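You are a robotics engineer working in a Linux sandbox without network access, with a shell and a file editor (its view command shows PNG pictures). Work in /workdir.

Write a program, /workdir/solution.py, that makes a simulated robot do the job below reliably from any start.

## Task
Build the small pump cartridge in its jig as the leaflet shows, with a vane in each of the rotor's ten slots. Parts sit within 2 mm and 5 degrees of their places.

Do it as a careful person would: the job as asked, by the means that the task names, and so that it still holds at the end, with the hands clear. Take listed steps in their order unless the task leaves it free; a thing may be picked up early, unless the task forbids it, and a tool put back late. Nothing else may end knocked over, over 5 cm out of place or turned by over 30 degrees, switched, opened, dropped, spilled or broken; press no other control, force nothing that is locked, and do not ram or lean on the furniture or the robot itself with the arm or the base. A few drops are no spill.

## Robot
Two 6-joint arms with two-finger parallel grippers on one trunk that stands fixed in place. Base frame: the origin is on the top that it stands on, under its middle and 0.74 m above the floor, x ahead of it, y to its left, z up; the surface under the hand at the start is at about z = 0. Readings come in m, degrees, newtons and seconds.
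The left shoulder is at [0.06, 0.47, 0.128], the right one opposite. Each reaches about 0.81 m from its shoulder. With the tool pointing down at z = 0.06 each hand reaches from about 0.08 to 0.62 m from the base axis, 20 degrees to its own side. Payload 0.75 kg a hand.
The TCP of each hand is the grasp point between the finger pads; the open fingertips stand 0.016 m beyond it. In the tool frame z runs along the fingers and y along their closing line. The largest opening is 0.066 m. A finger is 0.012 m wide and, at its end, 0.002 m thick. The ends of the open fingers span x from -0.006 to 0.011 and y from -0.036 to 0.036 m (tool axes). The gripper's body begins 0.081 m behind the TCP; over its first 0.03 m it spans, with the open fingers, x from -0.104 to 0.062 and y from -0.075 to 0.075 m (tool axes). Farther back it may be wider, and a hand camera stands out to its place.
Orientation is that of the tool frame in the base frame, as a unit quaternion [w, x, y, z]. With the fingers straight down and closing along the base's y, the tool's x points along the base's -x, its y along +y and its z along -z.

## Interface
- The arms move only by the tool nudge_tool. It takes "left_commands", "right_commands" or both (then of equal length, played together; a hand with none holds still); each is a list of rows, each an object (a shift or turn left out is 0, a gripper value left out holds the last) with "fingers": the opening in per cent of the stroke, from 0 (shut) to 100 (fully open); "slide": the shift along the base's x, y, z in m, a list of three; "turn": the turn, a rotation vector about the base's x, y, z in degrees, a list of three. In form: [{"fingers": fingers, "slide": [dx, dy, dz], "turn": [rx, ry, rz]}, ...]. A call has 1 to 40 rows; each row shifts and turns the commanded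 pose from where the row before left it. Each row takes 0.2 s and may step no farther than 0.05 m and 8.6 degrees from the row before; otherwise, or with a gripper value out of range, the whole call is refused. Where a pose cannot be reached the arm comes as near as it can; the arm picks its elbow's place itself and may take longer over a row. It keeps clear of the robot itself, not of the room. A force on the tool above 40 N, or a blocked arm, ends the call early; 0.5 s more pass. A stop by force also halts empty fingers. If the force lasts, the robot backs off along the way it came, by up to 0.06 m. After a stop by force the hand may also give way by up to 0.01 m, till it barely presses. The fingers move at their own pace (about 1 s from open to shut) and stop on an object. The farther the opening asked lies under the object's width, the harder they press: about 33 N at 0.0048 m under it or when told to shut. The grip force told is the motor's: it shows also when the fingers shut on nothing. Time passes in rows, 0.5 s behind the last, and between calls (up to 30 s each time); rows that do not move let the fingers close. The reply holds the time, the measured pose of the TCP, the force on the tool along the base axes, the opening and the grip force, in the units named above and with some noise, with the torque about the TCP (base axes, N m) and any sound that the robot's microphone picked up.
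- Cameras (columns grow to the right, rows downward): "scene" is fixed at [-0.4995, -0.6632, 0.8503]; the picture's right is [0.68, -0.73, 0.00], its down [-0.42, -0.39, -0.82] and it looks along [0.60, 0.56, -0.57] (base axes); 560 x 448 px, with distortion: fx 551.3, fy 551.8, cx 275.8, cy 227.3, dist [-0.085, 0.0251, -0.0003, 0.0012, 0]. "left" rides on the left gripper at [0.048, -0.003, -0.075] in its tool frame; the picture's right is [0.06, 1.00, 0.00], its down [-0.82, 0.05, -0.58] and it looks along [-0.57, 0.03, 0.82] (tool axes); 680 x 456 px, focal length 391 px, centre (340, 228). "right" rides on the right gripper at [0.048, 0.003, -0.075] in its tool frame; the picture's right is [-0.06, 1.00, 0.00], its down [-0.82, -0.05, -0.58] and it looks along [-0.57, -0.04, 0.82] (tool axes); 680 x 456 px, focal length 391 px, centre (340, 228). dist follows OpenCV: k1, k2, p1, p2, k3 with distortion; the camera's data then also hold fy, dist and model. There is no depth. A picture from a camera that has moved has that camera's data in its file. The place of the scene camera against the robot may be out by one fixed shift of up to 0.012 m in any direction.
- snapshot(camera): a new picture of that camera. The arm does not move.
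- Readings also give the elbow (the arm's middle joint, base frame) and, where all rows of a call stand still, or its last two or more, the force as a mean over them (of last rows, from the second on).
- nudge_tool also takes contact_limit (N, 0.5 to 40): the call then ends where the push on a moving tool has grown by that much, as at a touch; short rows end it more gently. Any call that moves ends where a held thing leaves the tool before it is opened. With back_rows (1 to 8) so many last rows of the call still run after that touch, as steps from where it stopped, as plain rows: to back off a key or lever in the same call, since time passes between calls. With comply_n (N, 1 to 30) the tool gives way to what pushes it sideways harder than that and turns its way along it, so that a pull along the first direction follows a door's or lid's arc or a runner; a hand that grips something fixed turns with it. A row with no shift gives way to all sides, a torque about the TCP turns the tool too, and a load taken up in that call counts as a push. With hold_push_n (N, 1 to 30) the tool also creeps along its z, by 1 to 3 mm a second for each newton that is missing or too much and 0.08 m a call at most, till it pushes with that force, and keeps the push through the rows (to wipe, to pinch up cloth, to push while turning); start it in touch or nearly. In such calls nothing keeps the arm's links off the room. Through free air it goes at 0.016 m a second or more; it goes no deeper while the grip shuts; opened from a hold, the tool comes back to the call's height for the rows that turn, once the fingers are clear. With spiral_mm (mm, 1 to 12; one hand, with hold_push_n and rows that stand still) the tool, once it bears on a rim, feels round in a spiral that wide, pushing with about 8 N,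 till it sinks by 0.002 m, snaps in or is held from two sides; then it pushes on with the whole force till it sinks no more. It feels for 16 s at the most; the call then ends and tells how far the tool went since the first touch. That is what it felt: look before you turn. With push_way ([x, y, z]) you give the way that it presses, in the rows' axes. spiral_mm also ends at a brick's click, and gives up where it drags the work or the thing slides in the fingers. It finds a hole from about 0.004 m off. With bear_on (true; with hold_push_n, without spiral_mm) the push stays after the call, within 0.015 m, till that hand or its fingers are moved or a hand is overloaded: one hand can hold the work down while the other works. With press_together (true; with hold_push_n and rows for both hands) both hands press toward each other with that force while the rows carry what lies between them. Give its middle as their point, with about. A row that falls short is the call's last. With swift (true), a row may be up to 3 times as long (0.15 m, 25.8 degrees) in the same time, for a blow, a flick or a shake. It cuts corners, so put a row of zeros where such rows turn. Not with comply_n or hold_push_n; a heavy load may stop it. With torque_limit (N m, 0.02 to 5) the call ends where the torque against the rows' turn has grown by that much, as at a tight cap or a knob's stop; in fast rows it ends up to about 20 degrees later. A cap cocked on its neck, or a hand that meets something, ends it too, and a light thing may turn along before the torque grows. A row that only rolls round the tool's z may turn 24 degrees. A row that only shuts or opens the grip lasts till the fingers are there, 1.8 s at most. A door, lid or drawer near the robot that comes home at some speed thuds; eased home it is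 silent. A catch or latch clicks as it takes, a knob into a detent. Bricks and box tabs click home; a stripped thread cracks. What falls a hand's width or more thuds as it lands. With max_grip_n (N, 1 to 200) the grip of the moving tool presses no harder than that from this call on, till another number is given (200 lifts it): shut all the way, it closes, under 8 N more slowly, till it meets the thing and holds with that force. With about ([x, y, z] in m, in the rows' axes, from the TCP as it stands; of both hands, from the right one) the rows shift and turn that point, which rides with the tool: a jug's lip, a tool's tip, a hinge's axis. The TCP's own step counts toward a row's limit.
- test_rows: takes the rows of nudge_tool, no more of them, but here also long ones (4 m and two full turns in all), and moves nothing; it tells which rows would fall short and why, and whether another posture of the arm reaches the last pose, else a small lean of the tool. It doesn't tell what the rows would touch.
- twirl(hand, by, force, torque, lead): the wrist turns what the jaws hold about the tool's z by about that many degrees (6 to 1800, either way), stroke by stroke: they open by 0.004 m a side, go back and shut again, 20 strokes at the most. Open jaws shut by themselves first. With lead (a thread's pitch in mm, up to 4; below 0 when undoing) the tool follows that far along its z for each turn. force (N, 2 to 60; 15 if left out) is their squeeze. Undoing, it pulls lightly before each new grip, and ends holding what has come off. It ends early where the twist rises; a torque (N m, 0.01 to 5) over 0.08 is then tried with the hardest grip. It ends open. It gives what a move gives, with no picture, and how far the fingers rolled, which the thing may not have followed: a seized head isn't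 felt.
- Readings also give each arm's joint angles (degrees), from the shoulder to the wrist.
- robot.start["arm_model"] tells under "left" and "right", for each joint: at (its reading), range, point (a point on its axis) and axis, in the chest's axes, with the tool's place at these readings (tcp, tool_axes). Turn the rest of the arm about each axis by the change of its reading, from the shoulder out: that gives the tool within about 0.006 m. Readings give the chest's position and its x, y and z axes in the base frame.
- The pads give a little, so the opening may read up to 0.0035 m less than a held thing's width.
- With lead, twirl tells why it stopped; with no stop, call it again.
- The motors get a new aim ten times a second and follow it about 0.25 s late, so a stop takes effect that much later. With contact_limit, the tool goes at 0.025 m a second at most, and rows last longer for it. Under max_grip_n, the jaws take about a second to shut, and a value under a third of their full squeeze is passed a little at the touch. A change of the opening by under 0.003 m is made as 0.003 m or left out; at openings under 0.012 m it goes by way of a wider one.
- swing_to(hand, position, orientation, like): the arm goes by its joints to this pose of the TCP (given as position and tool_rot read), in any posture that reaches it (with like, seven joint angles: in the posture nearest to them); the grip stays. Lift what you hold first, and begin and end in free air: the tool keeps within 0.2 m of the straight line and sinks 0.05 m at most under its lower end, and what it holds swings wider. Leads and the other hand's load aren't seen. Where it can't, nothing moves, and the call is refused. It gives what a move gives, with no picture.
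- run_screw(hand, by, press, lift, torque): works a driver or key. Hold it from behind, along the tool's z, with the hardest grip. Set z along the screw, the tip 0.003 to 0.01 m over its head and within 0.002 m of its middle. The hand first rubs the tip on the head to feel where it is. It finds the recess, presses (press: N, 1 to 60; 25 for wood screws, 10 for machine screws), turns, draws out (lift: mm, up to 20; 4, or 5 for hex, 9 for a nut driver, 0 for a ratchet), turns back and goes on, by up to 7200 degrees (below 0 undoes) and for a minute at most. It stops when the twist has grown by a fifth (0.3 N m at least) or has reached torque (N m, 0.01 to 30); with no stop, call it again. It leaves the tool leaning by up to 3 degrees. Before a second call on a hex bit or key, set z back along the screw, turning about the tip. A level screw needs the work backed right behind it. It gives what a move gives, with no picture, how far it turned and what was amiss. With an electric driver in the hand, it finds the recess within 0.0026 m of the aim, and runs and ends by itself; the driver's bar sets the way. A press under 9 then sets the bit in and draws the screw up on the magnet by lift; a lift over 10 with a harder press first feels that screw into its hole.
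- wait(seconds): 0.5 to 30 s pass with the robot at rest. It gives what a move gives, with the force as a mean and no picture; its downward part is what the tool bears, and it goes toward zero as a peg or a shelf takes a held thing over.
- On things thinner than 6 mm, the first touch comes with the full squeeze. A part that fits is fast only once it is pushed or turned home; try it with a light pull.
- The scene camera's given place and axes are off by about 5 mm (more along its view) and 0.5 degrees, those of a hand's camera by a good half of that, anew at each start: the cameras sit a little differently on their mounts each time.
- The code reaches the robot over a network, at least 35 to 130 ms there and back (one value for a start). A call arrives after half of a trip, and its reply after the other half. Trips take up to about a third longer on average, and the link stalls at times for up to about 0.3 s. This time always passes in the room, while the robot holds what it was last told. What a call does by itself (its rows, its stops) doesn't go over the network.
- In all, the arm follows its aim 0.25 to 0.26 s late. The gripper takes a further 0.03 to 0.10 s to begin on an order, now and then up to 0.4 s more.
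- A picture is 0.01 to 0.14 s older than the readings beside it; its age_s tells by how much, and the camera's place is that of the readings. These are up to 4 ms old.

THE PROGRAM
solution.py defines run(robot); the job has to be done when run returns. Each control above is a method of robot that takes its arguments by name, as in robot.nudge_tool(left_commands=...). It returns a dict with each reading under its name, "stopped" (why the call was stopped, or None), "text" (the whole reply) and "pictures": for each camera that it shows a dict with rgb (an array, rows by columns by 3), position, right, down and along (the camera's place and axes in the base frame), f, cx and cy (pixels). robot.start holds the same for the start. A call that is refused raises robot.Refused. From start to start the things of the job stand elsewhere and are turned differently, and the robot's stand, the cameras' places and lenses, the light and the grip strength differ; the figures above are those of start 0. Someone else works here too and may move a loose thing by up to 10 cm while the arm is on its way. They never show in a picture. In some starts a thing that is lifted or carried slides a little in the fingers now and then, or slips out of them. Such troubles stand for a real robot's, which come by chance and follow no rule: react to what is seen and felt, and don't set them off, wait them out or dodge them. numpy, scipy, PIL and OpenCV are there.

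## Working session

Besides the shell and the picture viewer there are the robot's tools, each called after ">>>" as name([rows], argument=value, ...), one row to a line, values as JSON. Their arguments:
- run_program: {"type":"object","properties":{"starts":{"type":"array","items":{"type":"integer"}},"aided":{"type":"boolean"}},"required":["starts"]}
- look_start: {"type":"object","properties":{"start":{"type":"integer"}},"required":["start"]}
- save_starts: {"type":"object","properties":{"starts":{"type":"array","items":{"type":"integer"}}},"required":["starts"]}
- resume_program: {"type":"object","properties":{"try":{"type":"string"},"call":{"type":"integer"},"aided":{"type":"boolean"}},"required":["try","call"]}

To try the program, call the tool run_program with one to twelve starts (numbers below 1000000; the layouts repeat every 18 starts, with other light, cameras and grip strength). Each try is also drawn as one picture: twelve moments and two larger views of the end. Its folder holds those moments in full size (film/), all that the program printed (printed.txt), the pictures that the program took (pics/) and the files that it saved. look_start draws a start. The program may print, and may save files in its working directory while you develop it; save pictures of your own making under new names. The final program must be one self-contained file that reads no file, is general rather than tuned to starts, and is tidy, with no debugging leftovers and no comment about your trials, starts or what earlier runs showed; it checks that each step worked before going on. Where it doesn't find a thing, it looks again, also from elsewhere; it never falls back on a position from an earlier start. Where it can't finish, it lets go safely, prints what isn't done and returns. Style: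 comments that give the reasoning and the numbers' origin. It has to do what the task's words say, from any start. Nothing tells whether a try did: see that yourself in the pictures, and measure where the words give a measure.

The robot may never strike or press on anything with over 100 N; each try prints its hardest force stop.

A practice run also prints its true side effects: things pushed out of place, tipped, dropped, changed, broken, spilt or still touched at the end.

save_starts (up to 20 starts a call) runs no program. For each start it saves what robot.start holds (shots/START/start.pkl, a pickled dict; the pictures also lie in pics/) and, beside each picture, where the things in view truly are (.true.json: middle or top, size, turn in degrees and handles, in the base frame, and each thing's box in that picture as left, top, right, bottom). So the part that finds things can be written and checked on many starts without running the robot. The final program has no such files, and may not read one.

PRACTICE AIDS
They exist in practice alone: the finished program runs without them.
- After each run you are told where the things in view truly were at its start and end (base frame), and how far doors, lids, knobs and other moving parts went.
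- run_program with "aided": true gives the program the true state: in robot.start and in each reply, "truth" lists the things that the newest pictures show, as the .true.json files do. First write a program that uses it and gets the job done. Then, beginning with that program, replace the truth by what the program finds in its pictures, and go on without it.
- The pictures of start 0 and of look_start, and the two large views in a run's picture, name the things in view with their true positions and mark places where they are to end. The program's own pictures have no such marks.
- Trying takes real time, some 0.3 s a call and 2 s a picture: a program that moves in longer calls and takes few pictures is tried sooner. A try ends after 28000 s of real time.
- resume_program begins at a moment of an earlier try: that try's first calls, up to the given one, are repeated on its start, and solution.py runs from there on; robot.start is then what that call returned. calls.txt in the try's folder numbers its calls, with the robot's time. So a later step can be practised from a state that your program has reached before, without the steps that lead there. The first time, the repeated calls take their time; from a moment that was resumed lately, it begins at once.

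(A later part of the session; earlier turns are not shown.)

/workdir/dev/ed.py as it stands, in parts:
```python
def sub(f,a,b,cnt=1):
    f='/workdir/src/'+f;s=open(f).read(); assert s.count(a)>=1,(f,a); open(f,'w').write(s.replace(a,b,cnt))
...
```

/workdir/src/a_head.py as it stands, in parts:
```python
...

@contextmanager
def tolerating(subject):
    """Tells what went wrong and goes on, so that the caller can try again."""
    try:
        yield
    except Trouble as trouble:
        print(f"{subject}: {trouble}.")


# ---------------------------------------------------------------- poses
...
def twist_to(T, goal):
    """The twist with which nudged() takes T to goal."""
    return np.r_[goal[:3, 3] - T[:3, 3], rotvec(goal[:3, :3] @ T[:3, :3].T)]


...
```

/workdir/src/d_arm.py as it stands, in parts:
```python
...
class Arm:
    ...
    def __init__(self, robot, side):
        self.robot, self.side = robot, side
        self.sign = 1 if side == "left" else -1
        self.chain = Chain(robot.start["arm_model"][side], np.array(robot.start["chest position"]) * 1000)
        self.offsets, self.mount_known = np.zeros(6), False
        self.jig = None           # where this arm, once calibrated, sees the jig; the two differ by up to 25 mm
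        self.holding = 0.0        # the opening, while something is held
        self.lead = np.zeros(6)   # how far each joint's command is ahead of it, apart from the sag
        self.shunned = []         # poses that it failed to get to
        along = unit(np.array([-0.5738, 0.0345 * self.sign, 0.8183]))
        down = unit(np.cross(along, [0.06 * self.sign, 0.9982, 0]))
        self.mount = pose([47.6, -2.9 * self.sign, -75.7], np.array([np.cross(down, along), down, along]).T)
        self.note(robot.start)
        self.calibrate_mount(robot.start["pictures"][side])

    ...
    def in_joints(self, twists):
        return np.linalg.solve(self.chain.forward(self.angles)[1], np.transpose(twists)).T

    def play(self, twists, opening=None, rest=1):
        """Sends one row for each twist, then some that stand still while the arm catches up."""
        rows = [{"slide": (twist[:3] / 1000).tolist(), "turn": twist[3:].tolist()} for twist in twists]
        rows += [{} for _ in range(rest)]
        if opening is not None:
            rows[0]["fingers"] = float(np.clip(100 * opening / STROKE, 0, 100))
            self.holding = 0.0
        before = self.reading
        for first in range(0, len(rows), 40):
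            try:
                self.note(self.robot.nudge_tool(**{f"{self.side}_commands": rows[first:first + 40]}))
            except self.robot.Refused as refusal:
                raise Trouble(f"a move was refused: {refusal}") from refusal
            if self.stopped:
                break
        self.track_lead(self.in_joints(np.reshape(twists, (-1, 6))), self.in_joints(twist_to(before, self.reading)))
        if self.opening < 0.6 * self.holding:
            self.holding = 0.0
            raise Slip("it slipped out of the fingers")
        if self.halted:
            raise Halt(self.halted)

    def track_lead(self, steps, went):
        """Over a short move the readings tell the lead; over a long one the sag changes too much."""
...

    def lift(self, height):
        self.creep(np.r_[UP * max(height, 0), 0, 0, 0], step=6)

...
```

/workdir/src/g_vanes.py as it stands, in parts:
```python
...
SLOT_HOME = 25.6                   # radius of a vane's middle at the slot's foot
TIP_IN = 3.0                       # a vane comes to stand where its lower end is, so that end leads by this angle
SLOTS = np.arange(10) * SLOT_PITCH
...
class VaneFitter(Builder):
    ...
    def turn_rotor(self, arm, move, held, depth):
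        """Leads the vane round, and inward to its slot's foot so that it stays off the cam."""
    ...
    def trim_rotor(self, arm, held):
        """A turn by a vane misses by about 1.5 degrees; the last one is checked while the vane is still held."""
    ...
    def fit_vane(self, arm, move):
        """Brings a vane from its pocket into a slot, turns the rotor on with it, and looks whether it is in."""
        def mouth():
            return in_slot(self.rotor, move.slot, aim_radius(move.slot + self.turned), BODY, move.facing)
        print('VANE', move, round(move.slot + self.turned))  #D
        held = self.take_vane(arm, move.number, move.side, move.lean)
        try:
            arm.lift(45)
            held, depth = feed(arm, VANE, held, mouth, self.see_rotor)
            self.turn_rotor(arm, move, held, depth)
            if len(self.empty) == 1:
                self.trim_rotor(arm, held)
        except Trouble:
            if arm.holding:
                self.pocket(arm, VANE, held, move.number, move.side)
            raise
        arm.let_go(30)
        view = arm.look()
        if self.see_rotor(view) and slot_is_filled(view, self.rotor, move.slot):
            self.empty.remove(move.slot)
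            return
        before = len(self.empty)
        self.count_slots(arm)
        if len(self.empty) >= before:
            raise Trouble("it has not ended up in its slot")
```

```bash
cd /workdir; cat src/e_bench.py src/f_parts.py
```

```text
# ---------------------------------------------------------------- keeping track of the bench

ROUGH = [20, 20, 10, 4, 4, 10]      # slack of a fit before the arm is calibrated
LEVEL = [20, 20, 5, 0.7, 0.7, 10]   # and after, for a thing that stands on the bench
GOOD = 0.55                         # true fits score 0.5 to 0.9; wrong ones that a wide search turns up, 0.5 at most
FAIR = 0.42                         # where a thing is expected and missing, the fit scores under 0.3
AWKWARD, FAR = 80.0, 300.0          # costs from which on a thing is hard to reach, and out of reach
STEEP, OBLIQUE = (10, -10, -28), (-10, -28)   # the tool's leans for looking, the best first
# Spots to look at, likely ones first; a picture from 330 mm shows about 130 mm round each.
SURVEY = {"left": [(260, 120), (260, 300), (110, 160), (390, 150), (390, 320), (110, 340), (260, 470), (400, 470)],
          "right": [(240, -100), (380, -50), (130, -150), (140, 0), (260, -250), (390, -250), (110, -320)]}
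# What the gripper has to keep clear of: half sizes of a box, the radius of a rim round it, its top.
BULK = {"jig": (0, 0, 46, PIN_TOP), "rotor": (0, 0, 31, BODY), "ring": (0, 0, 46, BODY),
        "cover": (0, 0, 46, BOSS_TOP), "block": (24, 62, 0, 38), "mast": (0, 0, 40, 500),
        "left base": (0, 0, 60, 180), "right base": (0, 0, 60, 180)}


class Bench:
    """Knows where things were last seen, and finds them again."""

    def __init__(self, robot):
        self.arms = [Arm(robot, "left"), Arm(robot, "right")]
        self.places = {f"{arm.side} base": at_height(pose(arm.chain.shoulder), 0) for arm in self.arms}
        self.places["mast"] = np.eye(4)
        self.active = None

    def park(self, arm):
        arm.play([])
        arm.travel(pose([250, 390 * arm.sign, 240], pointing_down(0)))

    def use(self, arm):
        """Sends the other arm out of the way."""
        if self.active is not arm:
            self.park(next(other for other in self.arms if other is not arm))
            self.active = arm
            if arm.jig is not None:
                self.places["jig"] = arm.jig
            arm.play([])

    def gaps(self, points, ignoring):
        """For each thing, how near it is to the nearest of the points."""
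        for name, place in self.places.items():
            if name not in ignoring:
                *half, rim, top = BULK[name]
                local = apply(inv(place), points)
                beside = np.linalg.norm(np.maximum(abs(local[:, :2]) - half, 0), axis=1) - rim
                yield np.maximum(beside, local[:, 2] - top).min()

    def crowding(self, goal, opening, ignoring=()):
        """A cost for how near the gripper comes to things: 0 from 15 mm on, 60 at a touch.
        The leaflet leans back at the far side of the bench, so reaching there costs too."""
        hull = apply(goal, gripper_hull(opening))
        return (sum(4 * max(0, 15 - gap) + 20 * max(0, -gap) for gap in self.gaps(hull, ignoring))
                + 4 * max(0, 15 - apply(goal, GRIPPER_BODY)[:, 2].min())
                + 0.5 * max(0, (hull[:, 0] - 0.5 * hull[:, 2]).max() - 370))

    def cost(self, arm, goal, opening=STROKE, ignoring=()):
        """How awkward a pose is, for the joints and for want of room."""
        return arm.strain(goal) + self.crowding(goal, opening, ignoring)

    def look_at(self, arm, point, distance, earlier=(), leans=STEEP):
        """A view of a point from a convenient pose, as unlike the earlier views as may be; or None."""
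        options = []
        for lean, yaw in product(leans, range(0, 360, 30)):
            T = arm.aimed_at(point, distance, yaw, lean)
            apart = [norm(twist_to(T, view.tool) * [1, 1, 1, 0.5, 0.5, 0.5]) for view in earlier]
            cost = self.cost(arm, T)
            if cost < 70:
                options.append((cost + 0.2 * abs(lean - leans[0]) - 0.3 * min(apart + [120]), T))
        if not options:
            return None
        self.use(arm)
        try:
            arm.travel(min(options, key=lambda option: option[0])[1], opening=STROKE)
        except Trouble:
            return None
        return arm.look()

    def views_of(self, arm, point, distances, leans=STEEP):
        """Views of a point, one after another as they are asked for, each from elsewhere."""
        views = []
        for distance in distances:
            view = self.look_at(arm, point, distance, views, leans)
            if view is not None:
                views.append(view)
                yield view

    def spot(self, view, shape, near, radius, slack, cell):
        """Notes a thing's place if the view shows most of it, standing within radius of a point.
        Ring, cover and plate share their outline and holes, so it must also fit better than those."""
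        sighting = view.find(shape, level((*near[:2], 0), 0), radius, slack, count=4, cell=cell)
        if sighting.score < GOOD or sighting.seen < 0.45 * len(shape.edges):
            return False
        if shape is RING or shape is COVER:
            for twin in (JIG, COVER if shape is RING else RING):
                if view.find(twin, at_height(upright(sighting.pose), 0), 50, slack, cell=cell).score > sighting.score:
                    return False
        self.places[shape.name] = sighting.pose if slack is LEVEL else upright(sighting.pose)
        return True

    def survey(self, shapes):
        """Looks over the bench, spot by spot, until all the shapes are found; then once more, from
        nearer and from other sides."""
        missing, earlier = list(shapes), []
        arms = sorted(self.arms, key=lambda arm: arm is not (self.active or self.arms[0]))
        for distance in (330, 270):
            for arm in arms:
                for x, y in SURVEY[arm.side]:
                    view = self.look_at(arm, np.array([x, y, 20.0]), distance, earlier if distance < 300 else ())
                    if view is not None:
                        earlier.append(view)
                        missing = [shape for shape in missing if not self.spot(view, shape, (x, y), 220, ROUGH, 2.0)]
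                    if not missing:
                        return
        raise Trouble("cannot find the " + ", ".join(shape.name for shape in missing))

    def locate(self, arm, shape, others=()):
        """Looks for a thing round its last place, as it may have been moved, or have fallen onto
        the others; then everywhere."""
        last = self.places[shape.name][:3, 3] * [1, 1, 0]
        for view in self.views_of(arm, last + UP * shape.faces[-1], (220, 300, 260)):
            if self.spot(view, shape, last, 130, LEVEL, 1.5):
                return
            if others:
                sighting = view.find_askew(shape, last, 110, range(0, 85, 14), others)
                print('askew', None if sighting.pose is None else P(sighting.pose), sighting.score, sighting.seen)  #D
                if sighting.score > GOOD:
                    self.places[shape.name] = sighting.pose
                    return
        self.survey([shape])

    def calibrate(self, arm, shape):
        """Looks at the jig from several sides to find the arm's joint offsets."""
        records = []
        for view in self.views_of(arm, apply(self.places["jig"], UP * shape.faces[-1]), (230, 200, 190, 200, 160)):
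            sighting = best_of(shape, [view.find(shape, raised(upright(self.places["jig"]), height), 60, ROUGH, 12,
                                                 count=2, cell=1.5, reaches=reaches)
                                       for height, reaches in ((0, NARROW), (-6, WIDE), (6, WIDE))])
            if sighting.score > FAIR:
                records.append((arm.reading, arm.angles, inv(view.tool) @ sighting.pose))
                self.places["jig"] = arm.calibrate_joints(records)
        if len(records) < 3:
            raise Trouble(f"the {arm.side} camera does not show the jig well")
        arm.jig = self.places["jig"]


# ---------------------------------------------------------------- putting one thing into another

PUSH = 7.0      # how far the command goes below a rim; the arm presses with about 1 N for each mm
HOVER = 35.0    # height of the fingertips above a thing for the last look before it is gripped
IN_HAND = [2, 2, 2, 3, 3, 3]
# The pins' chamfers catch a hole from 1.2 mm off, so spots 1.5 mm apart leave no gap.
SPOTS = [np.zeros(2)] + [polar(1.5, angle)[:2] for angle in range(0, 360, 60)]


def grasp_at(point, depth, yaw, lean):
    """The tool pose that has the pads reach depth below a point on a thing's top."""
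    axes = pointing_down(yaw, lean)
    return pose(point - UP * depth / 2 - axes @ (FINGERTIP - UP * depth / 2), axes)


def reach_for(arm, goal, back, tolerance):
    """Brings the open fingers down on both sides of a thing, from the shift back."""
    arm.come_down(pose(back) @ goal, 0.9)
    arm.come_down(goal, tolerance, tries=4)
    print('at grasp', twist_to(goal, arm.pose))  #D
    if arm.pose[2, 3] > goal[2, 3] + 3:
        arm.shunned.append(goal)
        raise Trouble("the fingers do not get down beside it")


def see_held(view, shape, held):
    """A held thing's pose in the tool frame. It may have slid along the pads or turned between them,
    and in a weak grip the ring pries them apart and droops."""
    side = np.sign(held[1, 3])
    best = Sighting(None, 0.0, 0)
    for droop, down, turn in product((0, 7) if shape is RING else (0,), (0, 4, 8), (0, 8, -8, 16, -16)):
        slid = raised(view.tool @ pose(axes=rot([side * droop, turn, 0])) @ held, -down)
        best = max(best, view.fit(shape, slid, IN_HAND, reaches=WIDE), key=lambda s: s.score)
        if best.score > GOOD:
            break
    if best.score < FAIR:
        raise Trouble("it does not sit in the fingers as it should")
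    print('held', twist_to(np.eye(4), inv(view.tool @ held) @ best.pose))  #D
    return inv(view.tool) @ best.pose


def touch_down(arm, goal):
    """Lines up just above the pose at which a held thing meets its hole, and pushes lightly past it."""
    arm.come_down(raised(goal, 3), 0.6)
    print('  entry', twist_to(goal, arm.pose))  #D
    arm.creep(twist_to(arm.pose, raised(goal, -PUSH)), step=1.5)


def feel_in(arm, rim, held, depth):
    """Lowers a held part to the pose rim, where it meets the pins or the shaft, and on to a depth.
    Each move scatters by about 0.6 mm, so where it stays on them it is slid round under a light push."""
    touch_down(arm, rim @ inv(held))
    command = -PUSH
    for spot in np.repeat(SPOTS, 3, axis=0):
        miss = apply(rim, (*spot, 0)) - (arm.pose @ held)[:3, 3]
        print('  feel', spot, twist_to(np.eye(4), inv(rim) @ arm.pose @ held), arm.force)  #D
        if miss[2] > depth:
            break
        way = np.r_[miss[:2] * min(1.0, 1.5 / norm(miss[:2])), 0, 0, 0, 0] * (norm(miss[:2]) > 0.35)
        way += arm.slack(way)
        way[2] = min(0.0, -miss[2] - PUSH - command)
        command += way[2]
        count = int(max(norm(way[:2]) / 0.6, -way[2] / 1.5)) + 1
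        arm.play([way / count] * count)


def has_entered(T):
    """Whether a part, posed against the rim, is below it at both pins. Heights are good to 2 mm."""
    return apply(T, [(x, y, 0) for x, y in PIN_HOLES])[:, 2].max() < -3.5


def sink(arm, height, push=2 * PUSH, command=np.inf):
    """Lets the tool down to a height, or until it bears on something with about push newtons, and
    returns how far it stays above. A slight rocking keeps a close fit from wedging."""
    command = min(command, arm.pose[2, 3])
    for attempt in range(8):
        left = arm.pose[2, 3] - height
        print('  sink', round(left, 1), round(command - height, 1), PT(arm.pose), arm.force)  #D
        way = min(left, push, command - arm.pose[2, 3] + push)
        if left < 1 or way < 1:
            break
        count = int(way / 1.5) + 1
        rocking = [np.r_[0, 0, 0, polar(0.6 * (attempt > 1), 90 * row)] for row in range(4 * (count // 4))]
        rocking += [np.zeros(6)] * (count % 4)
        arm.play([np.r_[-UP * way / count, 0, 0, 0] + rock for rock in rocking])
        command -= way
    return arm.pose[2, 3] - height


def swivel(arm, frame, turn):
    """Turns the hand about a frame's upright axis. Friction holds it back, so that takes several goes."""
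    goal = frame @ level((0, 0, 0), turn) @ inv(frame) @ arm.pose
    for _ in range(5):
        arm.creep(twist_to(arm.pose, goal) * [1, 1, 0, 0, 0, 1], step=1.5)
        print('turned', twist_to(goal, arm.pose), arm.force)  #D
        if abs(twist_to(arm.pose, goal)[5]) < 0.5:
            break


# ---------------------------------------------------------------- rotor, ring and cover

# built: how it looks in its place; top, width: of what is gripped; depth: how far the fingertips
# reach below that top; opening: of the fingers before; seat: the height of its underside when built
# in; entry: the height at which it first meets the jig; release: how far above its seat it is let
# go (the finger in the ring's bore cannot pass the rotor); reach: how far out an arm can lift it
Part = namedtuple("Part", "shape built top width depth opening seat entry release reach")
PARTS = {"rotor": Part(ROTOR, ROTOR, BODY, 62.0, 18.0, STROKE, PLATE_TOP, SHAFT_TOP - 2, -0.5, 520.0),
         "ring": Part(RING, FILLED_RING, BODY, 12.9, 16.0, 30.0, PLATE_TOP, PIN_TOP, 18.0, 487.0),
         "cover": Part(COVER, COVER, BOSS_TOP, 36.6, 11.0, 52.0, STACK_TOP, PIN_TOP, -0.5, 530.0)}
# turn: of the part on the plate; clearing: where it is set down instead, to be taken anew from there
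Plan = namedtuple("Plan", "cost arm grasp turn clearing", defaults=(np.inf, None, None, None, None))
CLEARINGS = [np.array([x, y, 0.0]) for x, y in product(range(140, 341, 40), range(-320, 321, 40))]


def grasps_for(part, steepest):
    """Ways to hold a part, in its own frame. Rotor and boss are held across; the ring is too wide
    for that and is held by its wall. The tool may lean about the line along which it closes."""
    leans = [0] + [sign * lean for lean in (10, 18, 25, 32, 40, 48, 55, 62) if lean <= steepest for sign in (1, -1)]
    for lean, yaw in product(leans, range(0, 360, 15)):
        if part.shape is not RING:
            yield grasp_at(UP * part.top, part.depth, yaw, lean), 0.5 * abs(lean)
            continue
        for side in (-90, 90):
            way = polar(1, yaw + side)
            wall = (RING_RADIUS + cam_radius(yaw + side)) / 2
            yield grasp_at(UP * part.top + way * wall, part.depth, yaw, lean), 0.5 * abs(lean) + 6 * abs(way[0])


class Builder(Bench):
    """Puts the large parts on the plate."""

    def __init__(self, robot):
        super().__init__(robot)
        self.built = {}     # name: the part's shape and its pose on the plate

    def stack(self, without=()):
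        """The plate with what is built on it."""
        return combined([(PLATE, np.eye(4))] + [body for name, body in self.built.items() if name not in without])

    def ready(self, arm):
        self.use(arm)
        if arm.jig is None:
            self.calibrate(arm, self.stack() if self.built else JIG)

    def see_jig(self, view, others=(), loaded=False):
        """Renews the jig's place from a view, if that shows it well. The rotor may have turned, so
        it is left out as soon as the ring gives enough edges. Past a large part too little of the
        jig shows to tell its distance, so its height and tilt are then taken as known."""
        shape, jig = self.stack(["rotor"] if "ring" in self.built else []), upright(self.active.jig)
        slack = [3, 3, 0.15, 0.15, 0.15, 0.7] if loaded else [5, 5, 4, 0.7, 0.7, 1.5]
        if len(view.outline(shape, jig, others)[0]) < 60:
            return False
        sighting = view.fit(shape, jig, slack, others, WIDE)
        if sighting.score < GOOD:
            sighting = max(sighting, view.find(shape, jig, 20, slack, 7 if loaded else 16, others, count=3),
                           key=lambda s: s.score)
        if sighting.score < FAIR or sighting.seen < 50:
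            return False
        self.places["jig"] = sighting.pose
        if not loaded:
            self.active.jig = sighting.pose
        return True

    def lifting_cost(self, arm, part, tool, ignoring=()):
        """How awkward it is to hold a part at a pose of the tool, and to lift it from there."""
        ignoring = [part.shape.name, *ignoring]
        cost = self.cost(arm, tool, part.opening, ignoring)
        if cost < np.inf:
            cost += arm.strain(at_height(tool, TRAVEL_HEIGHT), part.reach)
            cost += self.crowding(backed(tool, part.depth + HOVER), part.opening, ignoring) / 2
        return cost

    def plan_direct(self, part, place):
        """The best arm, grasp and turn for taking a part from a place to the jig. The ring's lean
        stays small enough for the camera to see its top while it is held."""
        best, jig = Plan(), self.places["jig"]
        for arm in self.arms:
            if norm(place[:2, 3] - arm.chain.shoulder[:2]) > 700:
                continue
            for grasp, cost in grasps_for(part, 32 if part.shape is RING else 48):
                cost += (arm is not self.active) * 5
                if cost < best.cost:
                    cost += self.lifting_cost(arm, part, place @ grasp)
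                for turn in np.arange(90 if part.shape is ROTOR else 0, 450, part.shape.period):
                    if cost >= best.cost:
                        break
                    goal = jig @ level(UP * part.seat, turn) @ grasp
                    if part.shape is ROTOR and abs((inv(jig) @ goal)[0, 1]) > 0.6:
                        continue    # the fingers would come down on the pins
                    total = cost + self.lifting_cost(arm, part, goal, ["jig"])
                    if total < best.cost:
                        best = Plan(total, arm, grasp, turn)
        return best

    def plan_detour(self, part, place):
        """The best way of taking a part from a place to a clear one, from which an arm can bring it to the jig."""
        def effort(arm, point, ignoring=()):
            return min(self.lifting_cost(arm, part, grasp_at(point + UP * part.top, 0, yaw, -20), ignoring)
                       for yaw in range(0, 360, 45))
        # A ring that hangs on a pin comes free only if it is taken at its low side.
        ways = [(cost + 8 * place[2, :2] @ grasp[:2, 3] + self.lifting_cost(arm, part, place @ grasp), arm, grasp)
                for arm in self.arms if norm(place[:2, 3] - arm.chain.shoulder[:2]) < 750
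                for grasp, cost in grasps_for(part, 62)]
        cost, arm, grasp = min(ways, key=lambda way: way[0], default=Plan()[:3])
        builders = [(effort(other, apply(self.places["jig"], UP * part.seat), ["jig"]), other) for other in self.arms]
        best = Plan()
        for point in CLEARINGS:
            # 95 mm keep the part clear of the jig's foot and the block's corners too.
            if cost < np.inf and min(self.gaps([point], [part.shape.name])) > 95:
                onward = min((at_jig + effort(other, point) for at_jig, other in builders if at_jig < FAR), default=FAR)
                for turn in (0, -30, 30, -60, 60):
                    clearing = level(point + UP * self.places["jig"][2, 3], yaw_of(place) + turn)
                    total = cost + (self.lifting_cost(arm, part, clearing @ grasp) + onward) / 5
                    if total < best.cost:
                        best = Plan(total, arm, grasp, None, clearing)
        return best

    def plan(self, part):
        """Straight to the jig; from a very awkward place, or from where it lies askew on the jig,
        by way of a handier one."""
        place = self.places[part.shape.name]
        if place[2, 3] > JIG_TOP:
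            return self.plan_detour(part, place)
        direct = self.plan_direct(part, place)
        detour = self.plan_detour(part, place) if direct.cost > AWKWARD else Plan()
        if detour.arm and max(detour.cost, self.plan_direct(part, detour.clearing).cost) < direct.cost - 15:
            return detour
        return direct

    def take(self, part):
        """Finds a part and grips it. Returns the plan and the part's pose in the tool frame."""
        shape = part.shape
        arm = self.plan(part).arm or self.active
        self.ready(arm)
        self.locate(arm, shape, [(self.stack(), self.places["jig"])])
        plan = self.plan(part)
        arm = plan.arm
        if arm is None:
            raise Trouble("it is out of reach")
        self.ready(arm)
        print('PLAN', shape.name, plan.cost, arm.side, plan.turn, None if plan.clearing is None else P(plan.clearing), 'lean', np.degrees(np.arcsin(-plan.grasp[2, 0])))  #D
        view = arm.look_from(backed(self.places[shape.name] @ plan.grasp, part.depth + HOVER), part.opening)
        sighting = view.find(shape, self.places[shape.name], 15, ROUGH, 5, [(self.stack(), self.places["jig"])])
        if sighting.score < FAIR:
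            raise Trouble("it is no longer where it was")
        reach_for(arm, sighting.pose @ plan.grasp, sighting.pose[:3, 2] * (part.depth + 5), 1.5)
        arm.take_hold(part.width)
        return plan, inv(arm.pose) @ sighting.pose

    def put(self, part, plan, held):
        """Carries the held part to the jig and lowers it to its seat."""
        arm, shape = plan.arm, part.shape

        def seat(height):
            return self.places["jig"] @ level(UP * height, plan.turn)

        def blindness(T):
            """The part hides the jig from right above it, so the jig is first seen from beside."""
            seen = view.foreseen(T).outline(self.stack(), self.places["jig"], [(shape, T @ held)])[0]
            return (self.cost(arm, T, ignoring=[shape.name]) + arm.strain(T, part.reach) - min(len(seen), 200) / 2
                    + 0.5 * norm(((T @ held) - seat(0))[:2, 3]))

        def look():
            nonlocal held
            view = arm.look()
            held = see_held(view, shape, held)
            return self.see_jig(view, [(shape, view.tool @ held)], loaded=True)

        def goes_in():
            """It may give way in the fingers, so only a look tells whether it has followed the hand down."""
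            nonlocal held
            feel_in(arm, seat(part.entry), held, min(10.0, 0.7 * (part.entry - part.seat)))
            held = see_held(arm.look(), shape, held)
            print('REACHED', P(inv(seat(part.entry)) @ arm.pose @ held))  #D
            if has_entered(inv(seat(part.entry)) @ arm.pose @ held):
                return True
            # Lifted as it is, a part that hangs askew on one pin would lock; so it is set level on the way.
            arm.creep(twist_to(arm.pose, seat(part.entry + 12) @ inv(held)), step=1.5)
            return False
        view = arm.look()
        asides = sorted((nudged(seat(PIN_TOP + 25) @ inv(held), np.r_[polar(far, angle), 0, 0, 0])
                         for far in (45, 70, 100) for angle in range(0, 360, 30)), key=blindness)
        arm.lift(45)
        for aside in asides[:5]:
            try:
                arm.travel(aside)
                seen = look()
                arm.go(seat(PIN_TOP + 22) @ inv(held), speed=15)
                arm.come_down(seat(part.entry + 10) @ inv(held), 1.5, tries=2)
                if (look() or seen) and goes_in():
                    # Pushed at one side, the ring may bind on the pins; let go, it slides on by itself.
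                    sink(arm, (seat(part.seat + part.release) @ inv(held))[2, 3], PUSH if shape is RING else 2 * PUSH)
                    return
            except Halt:
                arm.play([])
            arm.lift(PIN_TOP + 20 - (arm.pose @ held)[2, 3])
        raise Trouble("it does not go in")

    def press(self, arm, point, height):
        """Pushes down with the shut fingertips from above a point until they are at a height."""
        goal = min((grasp_at(point, 0, yaw, lean) for lean in (0, -20) for yaw in range(0, 360, 30)),
                   key=lambda T: self.cost(arm, T, 0, ["jig"]))
        arm.travel(raised(goal, 25), opening=0.0)
        arm.come_down(raised(goal, 4), 1.0)
        sink(arm, goal[2, 3] + height - point[2])
        arm.lift(45)

    def sits(self, part):
        """Looks whether a part sits in its place. One that hangs on the way there is pressed down."""
        arm, name, presses = self.active, part.shape.name, 0
        self.ready(arm)
        for view in self.views_of(arm, apply(arm.jig, UP * STACK_TOP), (170, 190, 170, 210)):
            jig = upright(arm.jig)
            sighting = best_of(part.built, [
                view.find(part.built, jig @ pose(UP * height), 8, [3, 3, 5, 2, 2, 10],
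                          18 if part.shape is ROTOR else 7, [(self.stack(), jig)])
                for height in np.arange(part.seat, part.entry + 1, 7)])
            if sighting.score < FAIR:
                continue
            found = inv(jig) @ sighting.pose
            print('SEATED', name, P(found), sighting.score)  #D
            if found[2, 3] < part.seat + 3 and tilt_of(found) < 4:
                self.built[name] = part.built, level(UP * part.seat, yaw_of(found) if part.shape is ROTOR else 0)
                self.see_jig(view)
                return True
            if presses == 2 or not has_entered(raised(found, -part.entry)):
                break
            radius = {"rotor": 16, "ring": 40, "cover": 14}[name]
            point = max(apply(sighting.pose, [[0, y, part.top] for y in (-radius, radius)]), key=lambda p: p[2])
            self.press(arm, point, jig[2, 3] + part.seat + part.top - 3)
            presses += 1
        return False

    def set_down(self, arm, goal, push=2 * PUSH):
        """Sets a held thing down at a pose of the tool, or failing that where the hand is."""
        try:
            arm.travel(raised(goal, 30))
            arm.come_down(raised(goal, 15), 0.6)
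        finally:
            while arm.pose[2, 3] > goal[2, 3] + 30 and sink(arm, arm.pose[2, 3] - 25) < 10:
                pass
            sink(arm, goal[2, 3] - 2, push)

    def attempt(self, part):
        """One go at bringing a part to the jig. Its place is noted wherever it leaves the hand."""
        plan, held = self.take(part)
        arm, source = plan.arm, plan.arm.pose
        try:
            if plan.clearing is None:
                self.put(part, plan, held)
            else:
                arm.lift(45)
                self.set_down(arm, plan.clearing @ plan.grasp)
        except Trouble:
            if arm.holding:
                arm.shunned.append(source)
                self.set_down(arm, source)
            raise
        finally:
            self.places[part.shape.name] = at_height(upright(arm.pose @ held), 0)

    def build_in(self, name):
        """Goes on until the part is seen in its place; even one that has slipped may have got there."""
        for _ in range(12):
            with tolerating(f"The {name}"):
                self.attempt(PARTS[name])
            with tolerating(f"The {name}"):
                self.active.let_go(45)
                if norm((self.places[name] - self.places["jig"])[:2, 3]) < 30 and self.sits(PARTS[name]):
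                    del self.places[name]
                    return
                self.ready(self.active)   # a part that missed its place may have taken the plate round
                any(map(self.see_jig, self.views_of(self.active, apply(self.active.jig, UP * PLATE_TOP), (200, 220))))
        raise Trouble(f"the {name} could not be built in")

    def turn_stack(self, arm, turn):
        """Turns the plate with all that is on it, by the cover's boss."""
        cover = PARTS["cover"]
        grasps = [(pose(UP * cover.seat) @ grasp, cost) for grasp, cost in grasps_for(cover, 48)]
        grasp = min(grasps, key=lambda pair: pair[1] + self.cost(arm, arm.jig @ pair[0], cover.opening, ["jig"]))[0]
        self.see_jig(arm.look_from(backed(arm.jig @ grasp, cover.depth + HOVER), cover.opening))
        reach_for(arm, arm.jig @ grasp, UP * (cover.depth + 5), 1.0)
        arm.take_hold(cover.width)
        swivel(arm, arm.jig, turn)
        arm.jig = self.places["jig"] = arm.jig @ level((0, 0, 0), turn)

    def square_up(self):
        """The plate turns freely in its jig, and a part that goes onto the pins may take it round
        by some degrees. From 2 degrees on it is turned back."""
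        arm = self.active
        for view in self.views_of(arm, apply(arm.jig, UP * PLATE_TOP), (200, 220) * 4):
            if not self.see_jig(view):
                continue
            foot = view.find(FOOT, arm.jig, 3, [1, 1, 1, 0.3, 0.3, 10], 45, [(self.stack(), arm.jig)])
            if foot.score > FAIR and foot.seen >= 30:
                turn = yaw_of(inv(arm.jig) @ foot.pose)
                print('SQUARE', round(turn, 1))  #D
                if abs(turn) < 2:
                    return
                with tolerating("The plate"):
                    self.turn_stack(arm, turn)
                arm.let_go(45)
        raise Trouble("the plate is not seen to stand square in its jig")
```

```bash
cd /workdir; cat src/h_strays.py src/i_run.py; cat dev/ed.py; cat dev/sum.sh
```

```text
# ---------------------------------------------------------------- a vane that has fallen
# It lies flat and can only be taken by its edges. Taken near one end with the hand leaning far
# back, it hangs upright once the hand has tipped forward by a right angle; it is then stood in a
# pocket. Where there is no room for leaning, it is first taken from above and laid somewhere clear.

EDGE_OPENING = 20.0
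ON_END = pose([BODY / 2, 0, VANE_THICKNESS / 2], rot([0, -90, 0]))   # EDGEWISE's frame in that of LYING
ROOMY = 40.0                               # up to this cost, the gripper passes everything by 5 mm or more
ON_ITS_BED = [10, 10, 0.1, 0.3, 0.1, 10]   # so small a thing tells its distance badly, so its height is taken as known


def edge_grasp(lean, along):
    """Has the pads' lowest corner that far along a lying vane, on what it lies on."""
    axes = pointing_down(0, lean)
    return pose([along, 0, 0] - axes @ (FINGERTIP + [5, 0, 0]), axes)


FLAT_GRASP = edge_grasp(-45, -10)


def both_ends(lying):
    return lying, lying @ level((0, 0, 0), 180)


def is_solid(points, bodies):
    return np.any([shape.solid(apply(inv(T), points)) for shape, T in bodies], axis=0)


def is_vane(view, sighting, score):
    """The block's corners and pockets also fit a lying vane's outline, but they are deep blue."""
    if sighting.score < score or sighting.seen < 50:
        return False
    face = apply(sighting.pose, [[x, 0, VANE_THICKNESS] for x in range(-14, 15, 2)])
    colour = np.median(view.colours(view.project(face)[None])[0], axis=0)
    return colour.min() > 0.62 * colour.max()   # steel has over 0.8, the block under 0.5


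class Assembler(VaneFitter):
    """Also picks up fallen vanes, and sees to it that every slot ends up filled."""

    def bodies(self):
        jig = self.places["jig"]
        return [(self.stack(), jig), (FOOT, jig), (BLOCK, self.places["block"]),
                *((VANE, self.in_pocket(number)) for number in self.stock)]

    def strays_in(self, view, point):
        """What looks like a lying vane, on the stack, the jig's foot, the block or the bench; the likeliest first."""
        jig, block, others = upright(self.places["jig"]), upright(self.places["block"]), self.bodies()
        bench = level((*point[:2], jig[2, 3]), 0)
        beds = (raised(jig, STACK_TOP), 46), (raised(jig, JIG_TOP), 80), (raised(block, BLOCK_TOP), 80), (bench, 170)
        sightings = [view.fit(LYING, guess, ON_ITS_BED, others) for bed, radius in beds
                     for _, guess in view.search(LYING, bed, radius, np.arange(0, 180, 6), 4, 1.0)
                     if (bed is bench or is_solid(apply(guess, -2 * UP), others)) and has_room(LYING, guess, others)]
        return sorted((s for s in sightings if is_vane(view, s, FAIR)), key=lambda s: -s.score)

    def find_stray(self, points):
        """The pose of a vane that lies near one of the points, or None. So small an outline also fits
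        on other things, so it has to show again in a close view from elsewhere."""
        for point in points:
            arm = min(self.arms, key=lambda arm: norm((point - arm.chain.shoulder)[:2]) - 150 * (arm is self.active))
            self.ready(arm)
            for view in self.views_of(arm, point, (220, 250)):
                for sighting in self.strays_in(view, point)[:2]:
                    print('STRAY?', P(sighting.pose), sighting.score)  #D
                    close = self.look_at(arm, sighting.pose[:3, 3], 160, [view])
                    if close is not None:
                        sighting = close.find(LYING, upright(sighting.pose), 8, ON_ITS_BED, 8, self.bodies())
                        if is_vane(close, sighting, GOOD):
                            return upright(sighting.pose)
        return None

    def pick_up(self, arm, lying, grasp):
        """Takes a lying vane with the fingertips resting lightly beside it. Returns its pose in the tool frame."""
        def seen(view, near, radius):
            sighting = view.find(LYING, near, radius, ON_ITS_BED, 8, self.bodies(), count=3)
            if sighting.score < FAIR:
                raise Trouble("it is no longer where it was")
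            return upright(sighting.pose)
        self.ready(arm)
        lying = seen(arm.look_from(backed(lying @ pose([-10, 0, 0]) @ grasp, HOVER), EDGE_OPENING), lying, 30)
        for tries_left in (2, 1, 0):
            arm.come_down(raised(lying @ grasp, 12), 1.5)
            touch_down(arm, lying @ grasp)
            # A leaning hand presses with up to 3 N for each mm; that is eased, or the fingers could not shut.
            arm.play([np.r_[UP * max(0, arm.force[2] - 14) / 3, 0, 0, 0]])
            # The fingertips now rest on its bed, which tells its true height.
            lying = seen(arm.look(), raised(lying, (arm.pose - lying @ grasp)[2, 3]), 10)
            print('touched', twist_to(lying @ grasp, arm.pose), arm.force)  #D
            if norm((arm.pose - lying @ grasp)[:2, 3]) < 3 or not tries_left:
                break
            arm.lift(16)
        arm.take_hold(VANE_WIDTH)
        held = as_gripped(arm, grasp, lying)
        arm.lift(45)
        return held

    def move_clear(self, lying, stander):
        """Lays a vane where the arm that is to stand it up has room to lean, and returns that place."""
        def awkwardness(arm, end, grasp):
            tips = apply(end @ grasp, list(product((-3, 3, 10), (-14, -10, 10, 14), (8, 13))))
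            blocked = is_solid(tips, self.bodies()).sum()
            return self.cost(arm, end @ grasp, EDGE_OPENING, ["jig", "block"]) + 20 * blocked
        grasps = [edge_grasp(lean, along) for lean, along in product((0, -20), (-5, -14, 4))]
        arm, lying, grasp = min(product(self.arms, both_ends(lying), grasps), key=lambda way: awkwardness(*way))
        spots = [(cost + self.cost(arm, end @ grasp, EDGE_OPENING) + 0.02 * norm((end - lying)[:3, 3]), end)
                 for spot in starmap(level, product(CLEARINGS, range(0, 360, 45)))
                 for cost in [self.cost(stander, spot @ FLAT_GRASP)] if cost < ROOMY / 2 for end in both_ends(spot)]
        cost, spot = min(spots, key=lambda pair: pair[0], default=(np.inf, None))
        if cost > ROOMY:
            raise Trouble("there is no clear place for it within reach")
        print('CLEAR', arm.side, P(spot), cost, awkwardness(arm, lying, grasp))  #D
        self.pick_up(arm, lying, grasp)
        self.set_down(arm, raised(spot, arm.jig[2, 3]) @ grasp, PUSH)
        arm.let_go(40)
        return spot[:3, 3]

    def tipped_cost(self, arm, number, side):
        """How awkward it is to stand a vane that is held by its edges in a pocket."""
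        goal = self.in_pocket(number, side) @ inv(ON_END) @ FLAT_GRASP
        return self.cost(arm, goal, EDGE_OPENING, ["block"]) + arm.strain(raised(goal, 50))

    def rescue(self, lying):
        """Brings a lying vane back into the block. While no free pocket is within reach, it is only laid clear."""
        arm, number, side = min(product(self.arms, set(ALL_POCKETS) - self.stock, (-90, 90)),
                                key=lambda way: self.tipped_cost(*way))
        if self.tipped_cost(arm, number, side) > ROOMY:
            self.move_clear(lying, self.active)
            return
        for _ in range(3):
            end = min(both_ends(lying), key=lambda end: self.cost(arm, end @ FLAT_GRASP, EDGE_OPENING))
            print('RESCUE', arm.side, P(end), self.cost(arm, end @ FLAT_GRASP, EDGE_OPENING), number, side, self.tipped_cost(arm, number, side))  #D
            if self.cost(arm, end @ FLAT_GRASP, EDGE_OPENING) < ROOMY:
                self.pocket(arm, EDGEWISE, self.pick_up(arm, end, FLAT_GRASP) @ ON_END, number, side)
                return
            lying = self.find_stray([self.move_clear(lying, arm)])
            if lying is None:
                break
        raise Trouble("it does not lie as it was laid")

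    def gather(self, points):
        """Counts the pockets anew. If a vane is missing, looks for it round the points and takes
        it back. Returns False if it stays missing."""
        self.count_pockets(self.active)
        if len(self.stock) >= len(self.empty):
            return True
        lying = self.find_stray(points)
        if lying is not None:
            self.rescue(lying)
        return lying is not None

    def fill_slots(self):
        """Fits the vanes that stand in the block."""
        station = self.choose_station()
        for _ in range(2):   # the arms see things a little apart, so the choice is made again with the arm's own view
            arm = station.arm
            self.ready(arm)
            self.count_pockets(arm)
            station = self.choose_station()
            print('STATION', station.arm.side, station[1:])  #D
            if station.arm is arm:
                break
        self.ready(station.arm)
        while self.empty and self.stock:
            if station.costs[list(self.stock)].min() > AWKWARD and self.relay(station):
                return
            self.fit_vane(station.arm, self.choose_move(station))

    def fit_vanes(self):
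        """Goes on until all ten slots are seen to be filled."""
        everywhere = [np.array([x, y, 0.0]) for x, y in SURVEY["right"] + SURVEY["left"]]
        mishaps, counts = [], []
        while counts.count(len(self.empty)) < 8:   # so many rounds without headway
            counts.append(len(self.empty))
            with tolerating("The vanes"):
                if mishaps:
                    self.gather(mishaps)
                self.count_slots(self.active)
                print('EMPTY', len(self.empty))  #D
                if not self.empty:
                    return
                if not self.stock and not self.gather(everywhere):
                    break
                self.fill_slots()
                mishaps = []
                continue
            mishaps = [self.active.pose[:3, 3] * [1, 1, 0]]
            with tolerating("The vanes"):
                if self.active.holding:
                    sink(self.active, self.active.pose[2, 3] - 20, PUSH)
                self.active.let_go(40)
        raise Trouble(f"{len(self.empty)} of the slots could not be filled")


# ---------------------------------------------------------------- the job

def run(robot):
    """The leaflet's steps in their order; its first, the plate, is in the jig already."""
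    cell = Assembler(robot)
    steps = [("finding the parts", lambda: cell.survey([JIG, ROTOR, RING, COVER, BLOCK])),
             ("the rotor", lambda: cell.build_in("rotor")),
             ("the cam ring", lambda: cell.build_in("ring")),
             ("the vanes", cell.fit_vanes),
             ("the cover", lambda: cell.build_in("cover")),
             ("setting the plate square", cell.square_up)]
    try:
        while steps:
            steps[0][1]()
            del steps[0]
        print("The pump cartridge is built.")
    except Trouble as trouble:
        print(f"Not done: {', '.join(name for name, _ in steps)}, as {trouble}.")
    for arm in cell.arms:
        with tolerating(f"Not done: drawing the {arm.side} hand back"):
            cell.park(arm)
def sub(f,a,b,cnt=1):
    f='/workdir/src/'+f;s=open(f).read(); assert s.count(a)>=1,(f,a); open(f,'w').write(s.replace(a,b,cnt))
def between(f,a,b,new):
    f='/workdir/src/'+f;s=open(f).read(); i=s.index(a); j=s.index(b,i) if b else len(s); open(f,'w').write(s[:i]+new+s[j:])
#!/bin/sh
for d in /workdir/runs/$1_start*; do echo "== $(basename $d) $(grep -c '!!' $d/log.txt) stops, $(grep -c '^VANE' $d/log.txt) picks, $(grep -c '  entry' $d/log.txt) entries"; grep -h 'left the tool\|^DROP\|^TRUTH\|EMPTY\|^Not done\|^TRIM\|^SQUARE\|^RESCUE\|^CLEAR\|^The \|^A vane\|DONE\|Trouble\|Slip\|Error\|Stopped\|STATION' $d/log.txt | grep -v 'raise ' | cut -c1-150 | uniq -c | cut -c6-; done
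```

```bash
cd /workdir; cat > dev/e.py <<'EOF'
from ed import *
sub('d_arm.py','''        self.shunned = []         # poses that it failed to get to
''','''        self.ahead = np.zeros(6)  # the rows sent since it was last zeroed, less the way that the tool went
        self.shunned = []         # poses that it failed to get to
''')
sub('d_arm.py','''        self.track_lead(self.in_joints(np.reshape(twists, (-1, 6))), self.in_joints(twist_to(before, self.reading)))
''','''        twists, went = np.reshape(twists, (-1, 6)), twist_to(before, self.reading)
        self.track_lead(self.in_joints(twists), self.in_joints(went))
        self.ahead = np.zeros(6) if self.stopped else self.ahead + twists.sum(0) - went
''')
sub('d_arm.py','''    def lift(self, height):
''','''    @contextmanager
    def eased_afterwards(self):
        """Takes back the sideways push that some moves build up, so that the hand does not spring aside as it opens."""
        self.ahead = np.zeros(6)
        yield
        self.play([self.ahead * [-1, -1, 0, 0, 0, 0] / 3] * 3)

    def lift(self, height):
''')
sub('g_vanes.py','''            self.turn_rotor(arm, move, held, depth)
            if len(self.empty) == 1:
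                self.trim_rotor(arm, held)
''','''            with arm.eased_afterwards():
                self.turn_rotor(arm, move, held, depth)
                if len(self.empty) == 1:
                    self.trim_rotor(arm, held)
''')
sub('g_vanes.py','TIP_IN = 3.0 ','TIP_IN = 2.0 ')
EOF
cd dev && python3 e.py; cd ..; grep -n 'RESCUE\|STRAY\|CLEAR\|touched\|no longer\|DROP\|left the tool\|STATION\|jig' runs/050_start167/log.txt | cut -c1-200 | head -60
```

```text
3:{'mast': '(0.0 0.0 0.0 y0.0 t0.0)', 'jig': '(265.5 159.1 3.9 y-1.7 t0.0)', 'cover': '(293.6 300.2 1.4 y63.6 t0.0)', 'rotor': '(34.0 208.5 0.5 y-3.9 t0.0)', 'ring': '(293.1 455.1 -2.9 y25.5 t0.0)', '
4: v10 find jig (265.6 157.2 2.5 y-1.6 t2.0) sc 0.84 n431
5: v10 find jig (265.6 157.2 2.5 y-1.6 t2.0) sc 0.84 n431
6: v10 find jig (265.6 157.2 2.5 y-1.6 t2.0) sc 0.84 n431
7: v11 find jig (278.5 151.0 0.6 y-1.2 t0.5) sc 0.81 n389
8: v11 find jig (278.5 151.0 0.6 y-1.2 t0.5) sc 0.81 n389
9: v11 find jig (278.5 151.0 0.6 y-1.2 t0.5) sc 0.81 n389
10: v12 find jig (276.3 154.9 -0.4 y-0.8 t0.5) sc 0.79 n377
11: v12 find jig (276.3 154.9 -0.4 y-0.8 t0.5) sc 0.79 n377
12: v12 find jig (276.3 154.9 -0.5 y-0.8 t0.5) sc 0.79 n377
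13: v13 find jig (277.2 152.3 2.8 y-0.1 t0.3) sc 0.89 n420
14: v13 find jig (277.2 152.3 2.8 y-0.1 t0.3) sc 0.89 n420
15: v13 find jig (277.2 152.3 2.8 y-0.1 t0.3) sc 0.89 n420
16: v14 find jig (275.7 151.9 1.9 y-0.2 t0.5) sc 0.81 n405
17: v14 find jig (275.7 151.9 1.8 y-0.2 t0.5) sc 0.80 n405
18: v14 find jig (275.7 151.9 1.9 y-0.2 t0.5) sc 0.80 n405
25: v18 fit jig (276.6 152.1 2.1 y-0.2 t0.1) sc 0.70 n148
44: v21 fit jig (276.0 152.8 2.4 y-0.1 t0.5) sc 0.70 n535
46: v22 find jig (306.3 463.6 2.3 y26.4 t0.4) sc 0.29 n437
53: v25 fit jig (276.2 152.7 2.4 y0.3 t0.1) sc 0.76 n255
56: v26 fit jig (276.4 152.5 2.3 y0.3 t0.1) sc 0.66 n154
76: v28 fit jig (278.0 153.4 1.7 y-0.3 t1.4) sc 0.52 n351
77: v28 find jig (276.9 153.3 1.4 y-0.4 t0.6) sc 0.53 n340
79: v29 fit jig (276.6 152.4 0.5 y-0.2 t0.1) sc 0.55 n320
92: v30 fit jig (276.1 153.4 1.0 y0.1 t0.4) sc 0.57 n334
106: v31 find jig (269.0 155.6 5.4 y-1.4 t2.2) sc 0.41 n653
107: v31 find jig (269.6 157.3 8.6 y-1.7 t1.4) sc 0.64 n652
108: v31 find jig (269.6 157.2 8.6 y-1.7 t1.4) sc 0.64 n652
109: v32 find jig (268.1 150.0 -0.1 y-1.4 t0.0) sc 0.62 n650
110: v32 find jig (268.1 150.0 -0.1 y-1.4 t0.0) sc 0.62 n650
111: v32 find jig (268.1 150.0 -0.1 y-1.4 t0.0) sc 0.62 n650
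112: v33 find jig (265.2 149.1 0.4 y-0.5 t0.0) sc 0.61 n646
113: v33 find jig (265.2 149.2 0.3 y-0.5 t0.1) sc 0.61 n646
114: v33 find jig (265.2 149.2 0.3 y-0.5 t0.0) sc 0.61 n646
115: v34 find jig (263.3 148.3 0.2 y-0.2 t0.5) sc 0.66 n647
116: v34 find jig (263.3 148.2 0.2 y-0.2 t0.5) sc 0.66 n647
117: v34 find jig (263.3 148.2 0.2 y-0.2 t0.5) sc 0.66 n647
118: v35 find jig (265.1 148.6 5.6 y-0.7 t0.3) sc 0.58 n598
119: v35 find jig (264.6 148.7 5.1 y-0.6 t0.6) sc 0.61 n599
120: v35 find jig (264.6 148.7 5.1 y-0.5 t0.6) sc 0.62 n599
158:STATION right (-100, 1, array([21.72, 21.36, 21.34, 24.71, 29.18, 21.91, 24.59, 27.03, 44.15, 73.6 ]))
167: v40 fit jig (264.9 149.3 5.5 y-0.6 t0.2) sc 0.58 n273
179: v41 fit jig (264.7 149.4 6.5 y-0.3 t0.2) sc 0.61 n300
191: v43 fit jig (265.0 149.5 5.8 y-0.8 t0.2) sc 0.59 n276
204: v44 fit jig (265.0 149.5 6.5 y-0.4 t0.3) sc 0.58 n288
217: v46 fit jig (265.1 149.9 5.5 y-0.6 t0.3) sc 0.59 n258
229: v47 fit jig (265.1 148.9 6.5 y-0.4 t0.2) sc 0.59 n294
239: !! t506.1 right stopped in row 24 (right hand): the held thing left the tool; the commanded pose is now the measured one {'heard': 'thud'} (269.1 70.6 161.6)
284:STRAY? (283.6 68.8 6.5 y162.3 t0.0) 0.6268427609490035
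286:RESCUE right (283.4 69.0 6.4 y160.7 t0.0) inf 5 -90 9.622370117579413
287:CLEAR left (300.0 0.0 0.0 y-45.0 t0.0) 17.426373455478995 3.4411997567154398
291:The vanes: it is no longer where it was.
336:STRAY? (294.3 72.3 1.0 y161.3 t0.0) 0.7254670295134266
338:RESCUE right (295.3 73.3 1.0 y161.2 t0.0) inf 0 -90 7.895041176363508
339:CLEAR left (300.0 40.0 0.0 y-45.0 t0.0) 18.40934438937095 2.7470647778292387
343:touched [ 0.79 -1.62  0.01 -0.43 -0.24 -0.04] [ 2.2 -2.9 14.9]
358:STRAY? (301.6 36.9 1.0 y133.1 t0.0) 0.6180121256363642
360:RESCUE right (300.0 36.8 1.0 y134.8 t0.0) 14.540771423142122 0 -90 7.895041176363508
364:The vanes: it is no longer where it was.
412:STRAY? (288.3 33.0 6.5 y134.7 t0.0) 0.7008066455414025
```

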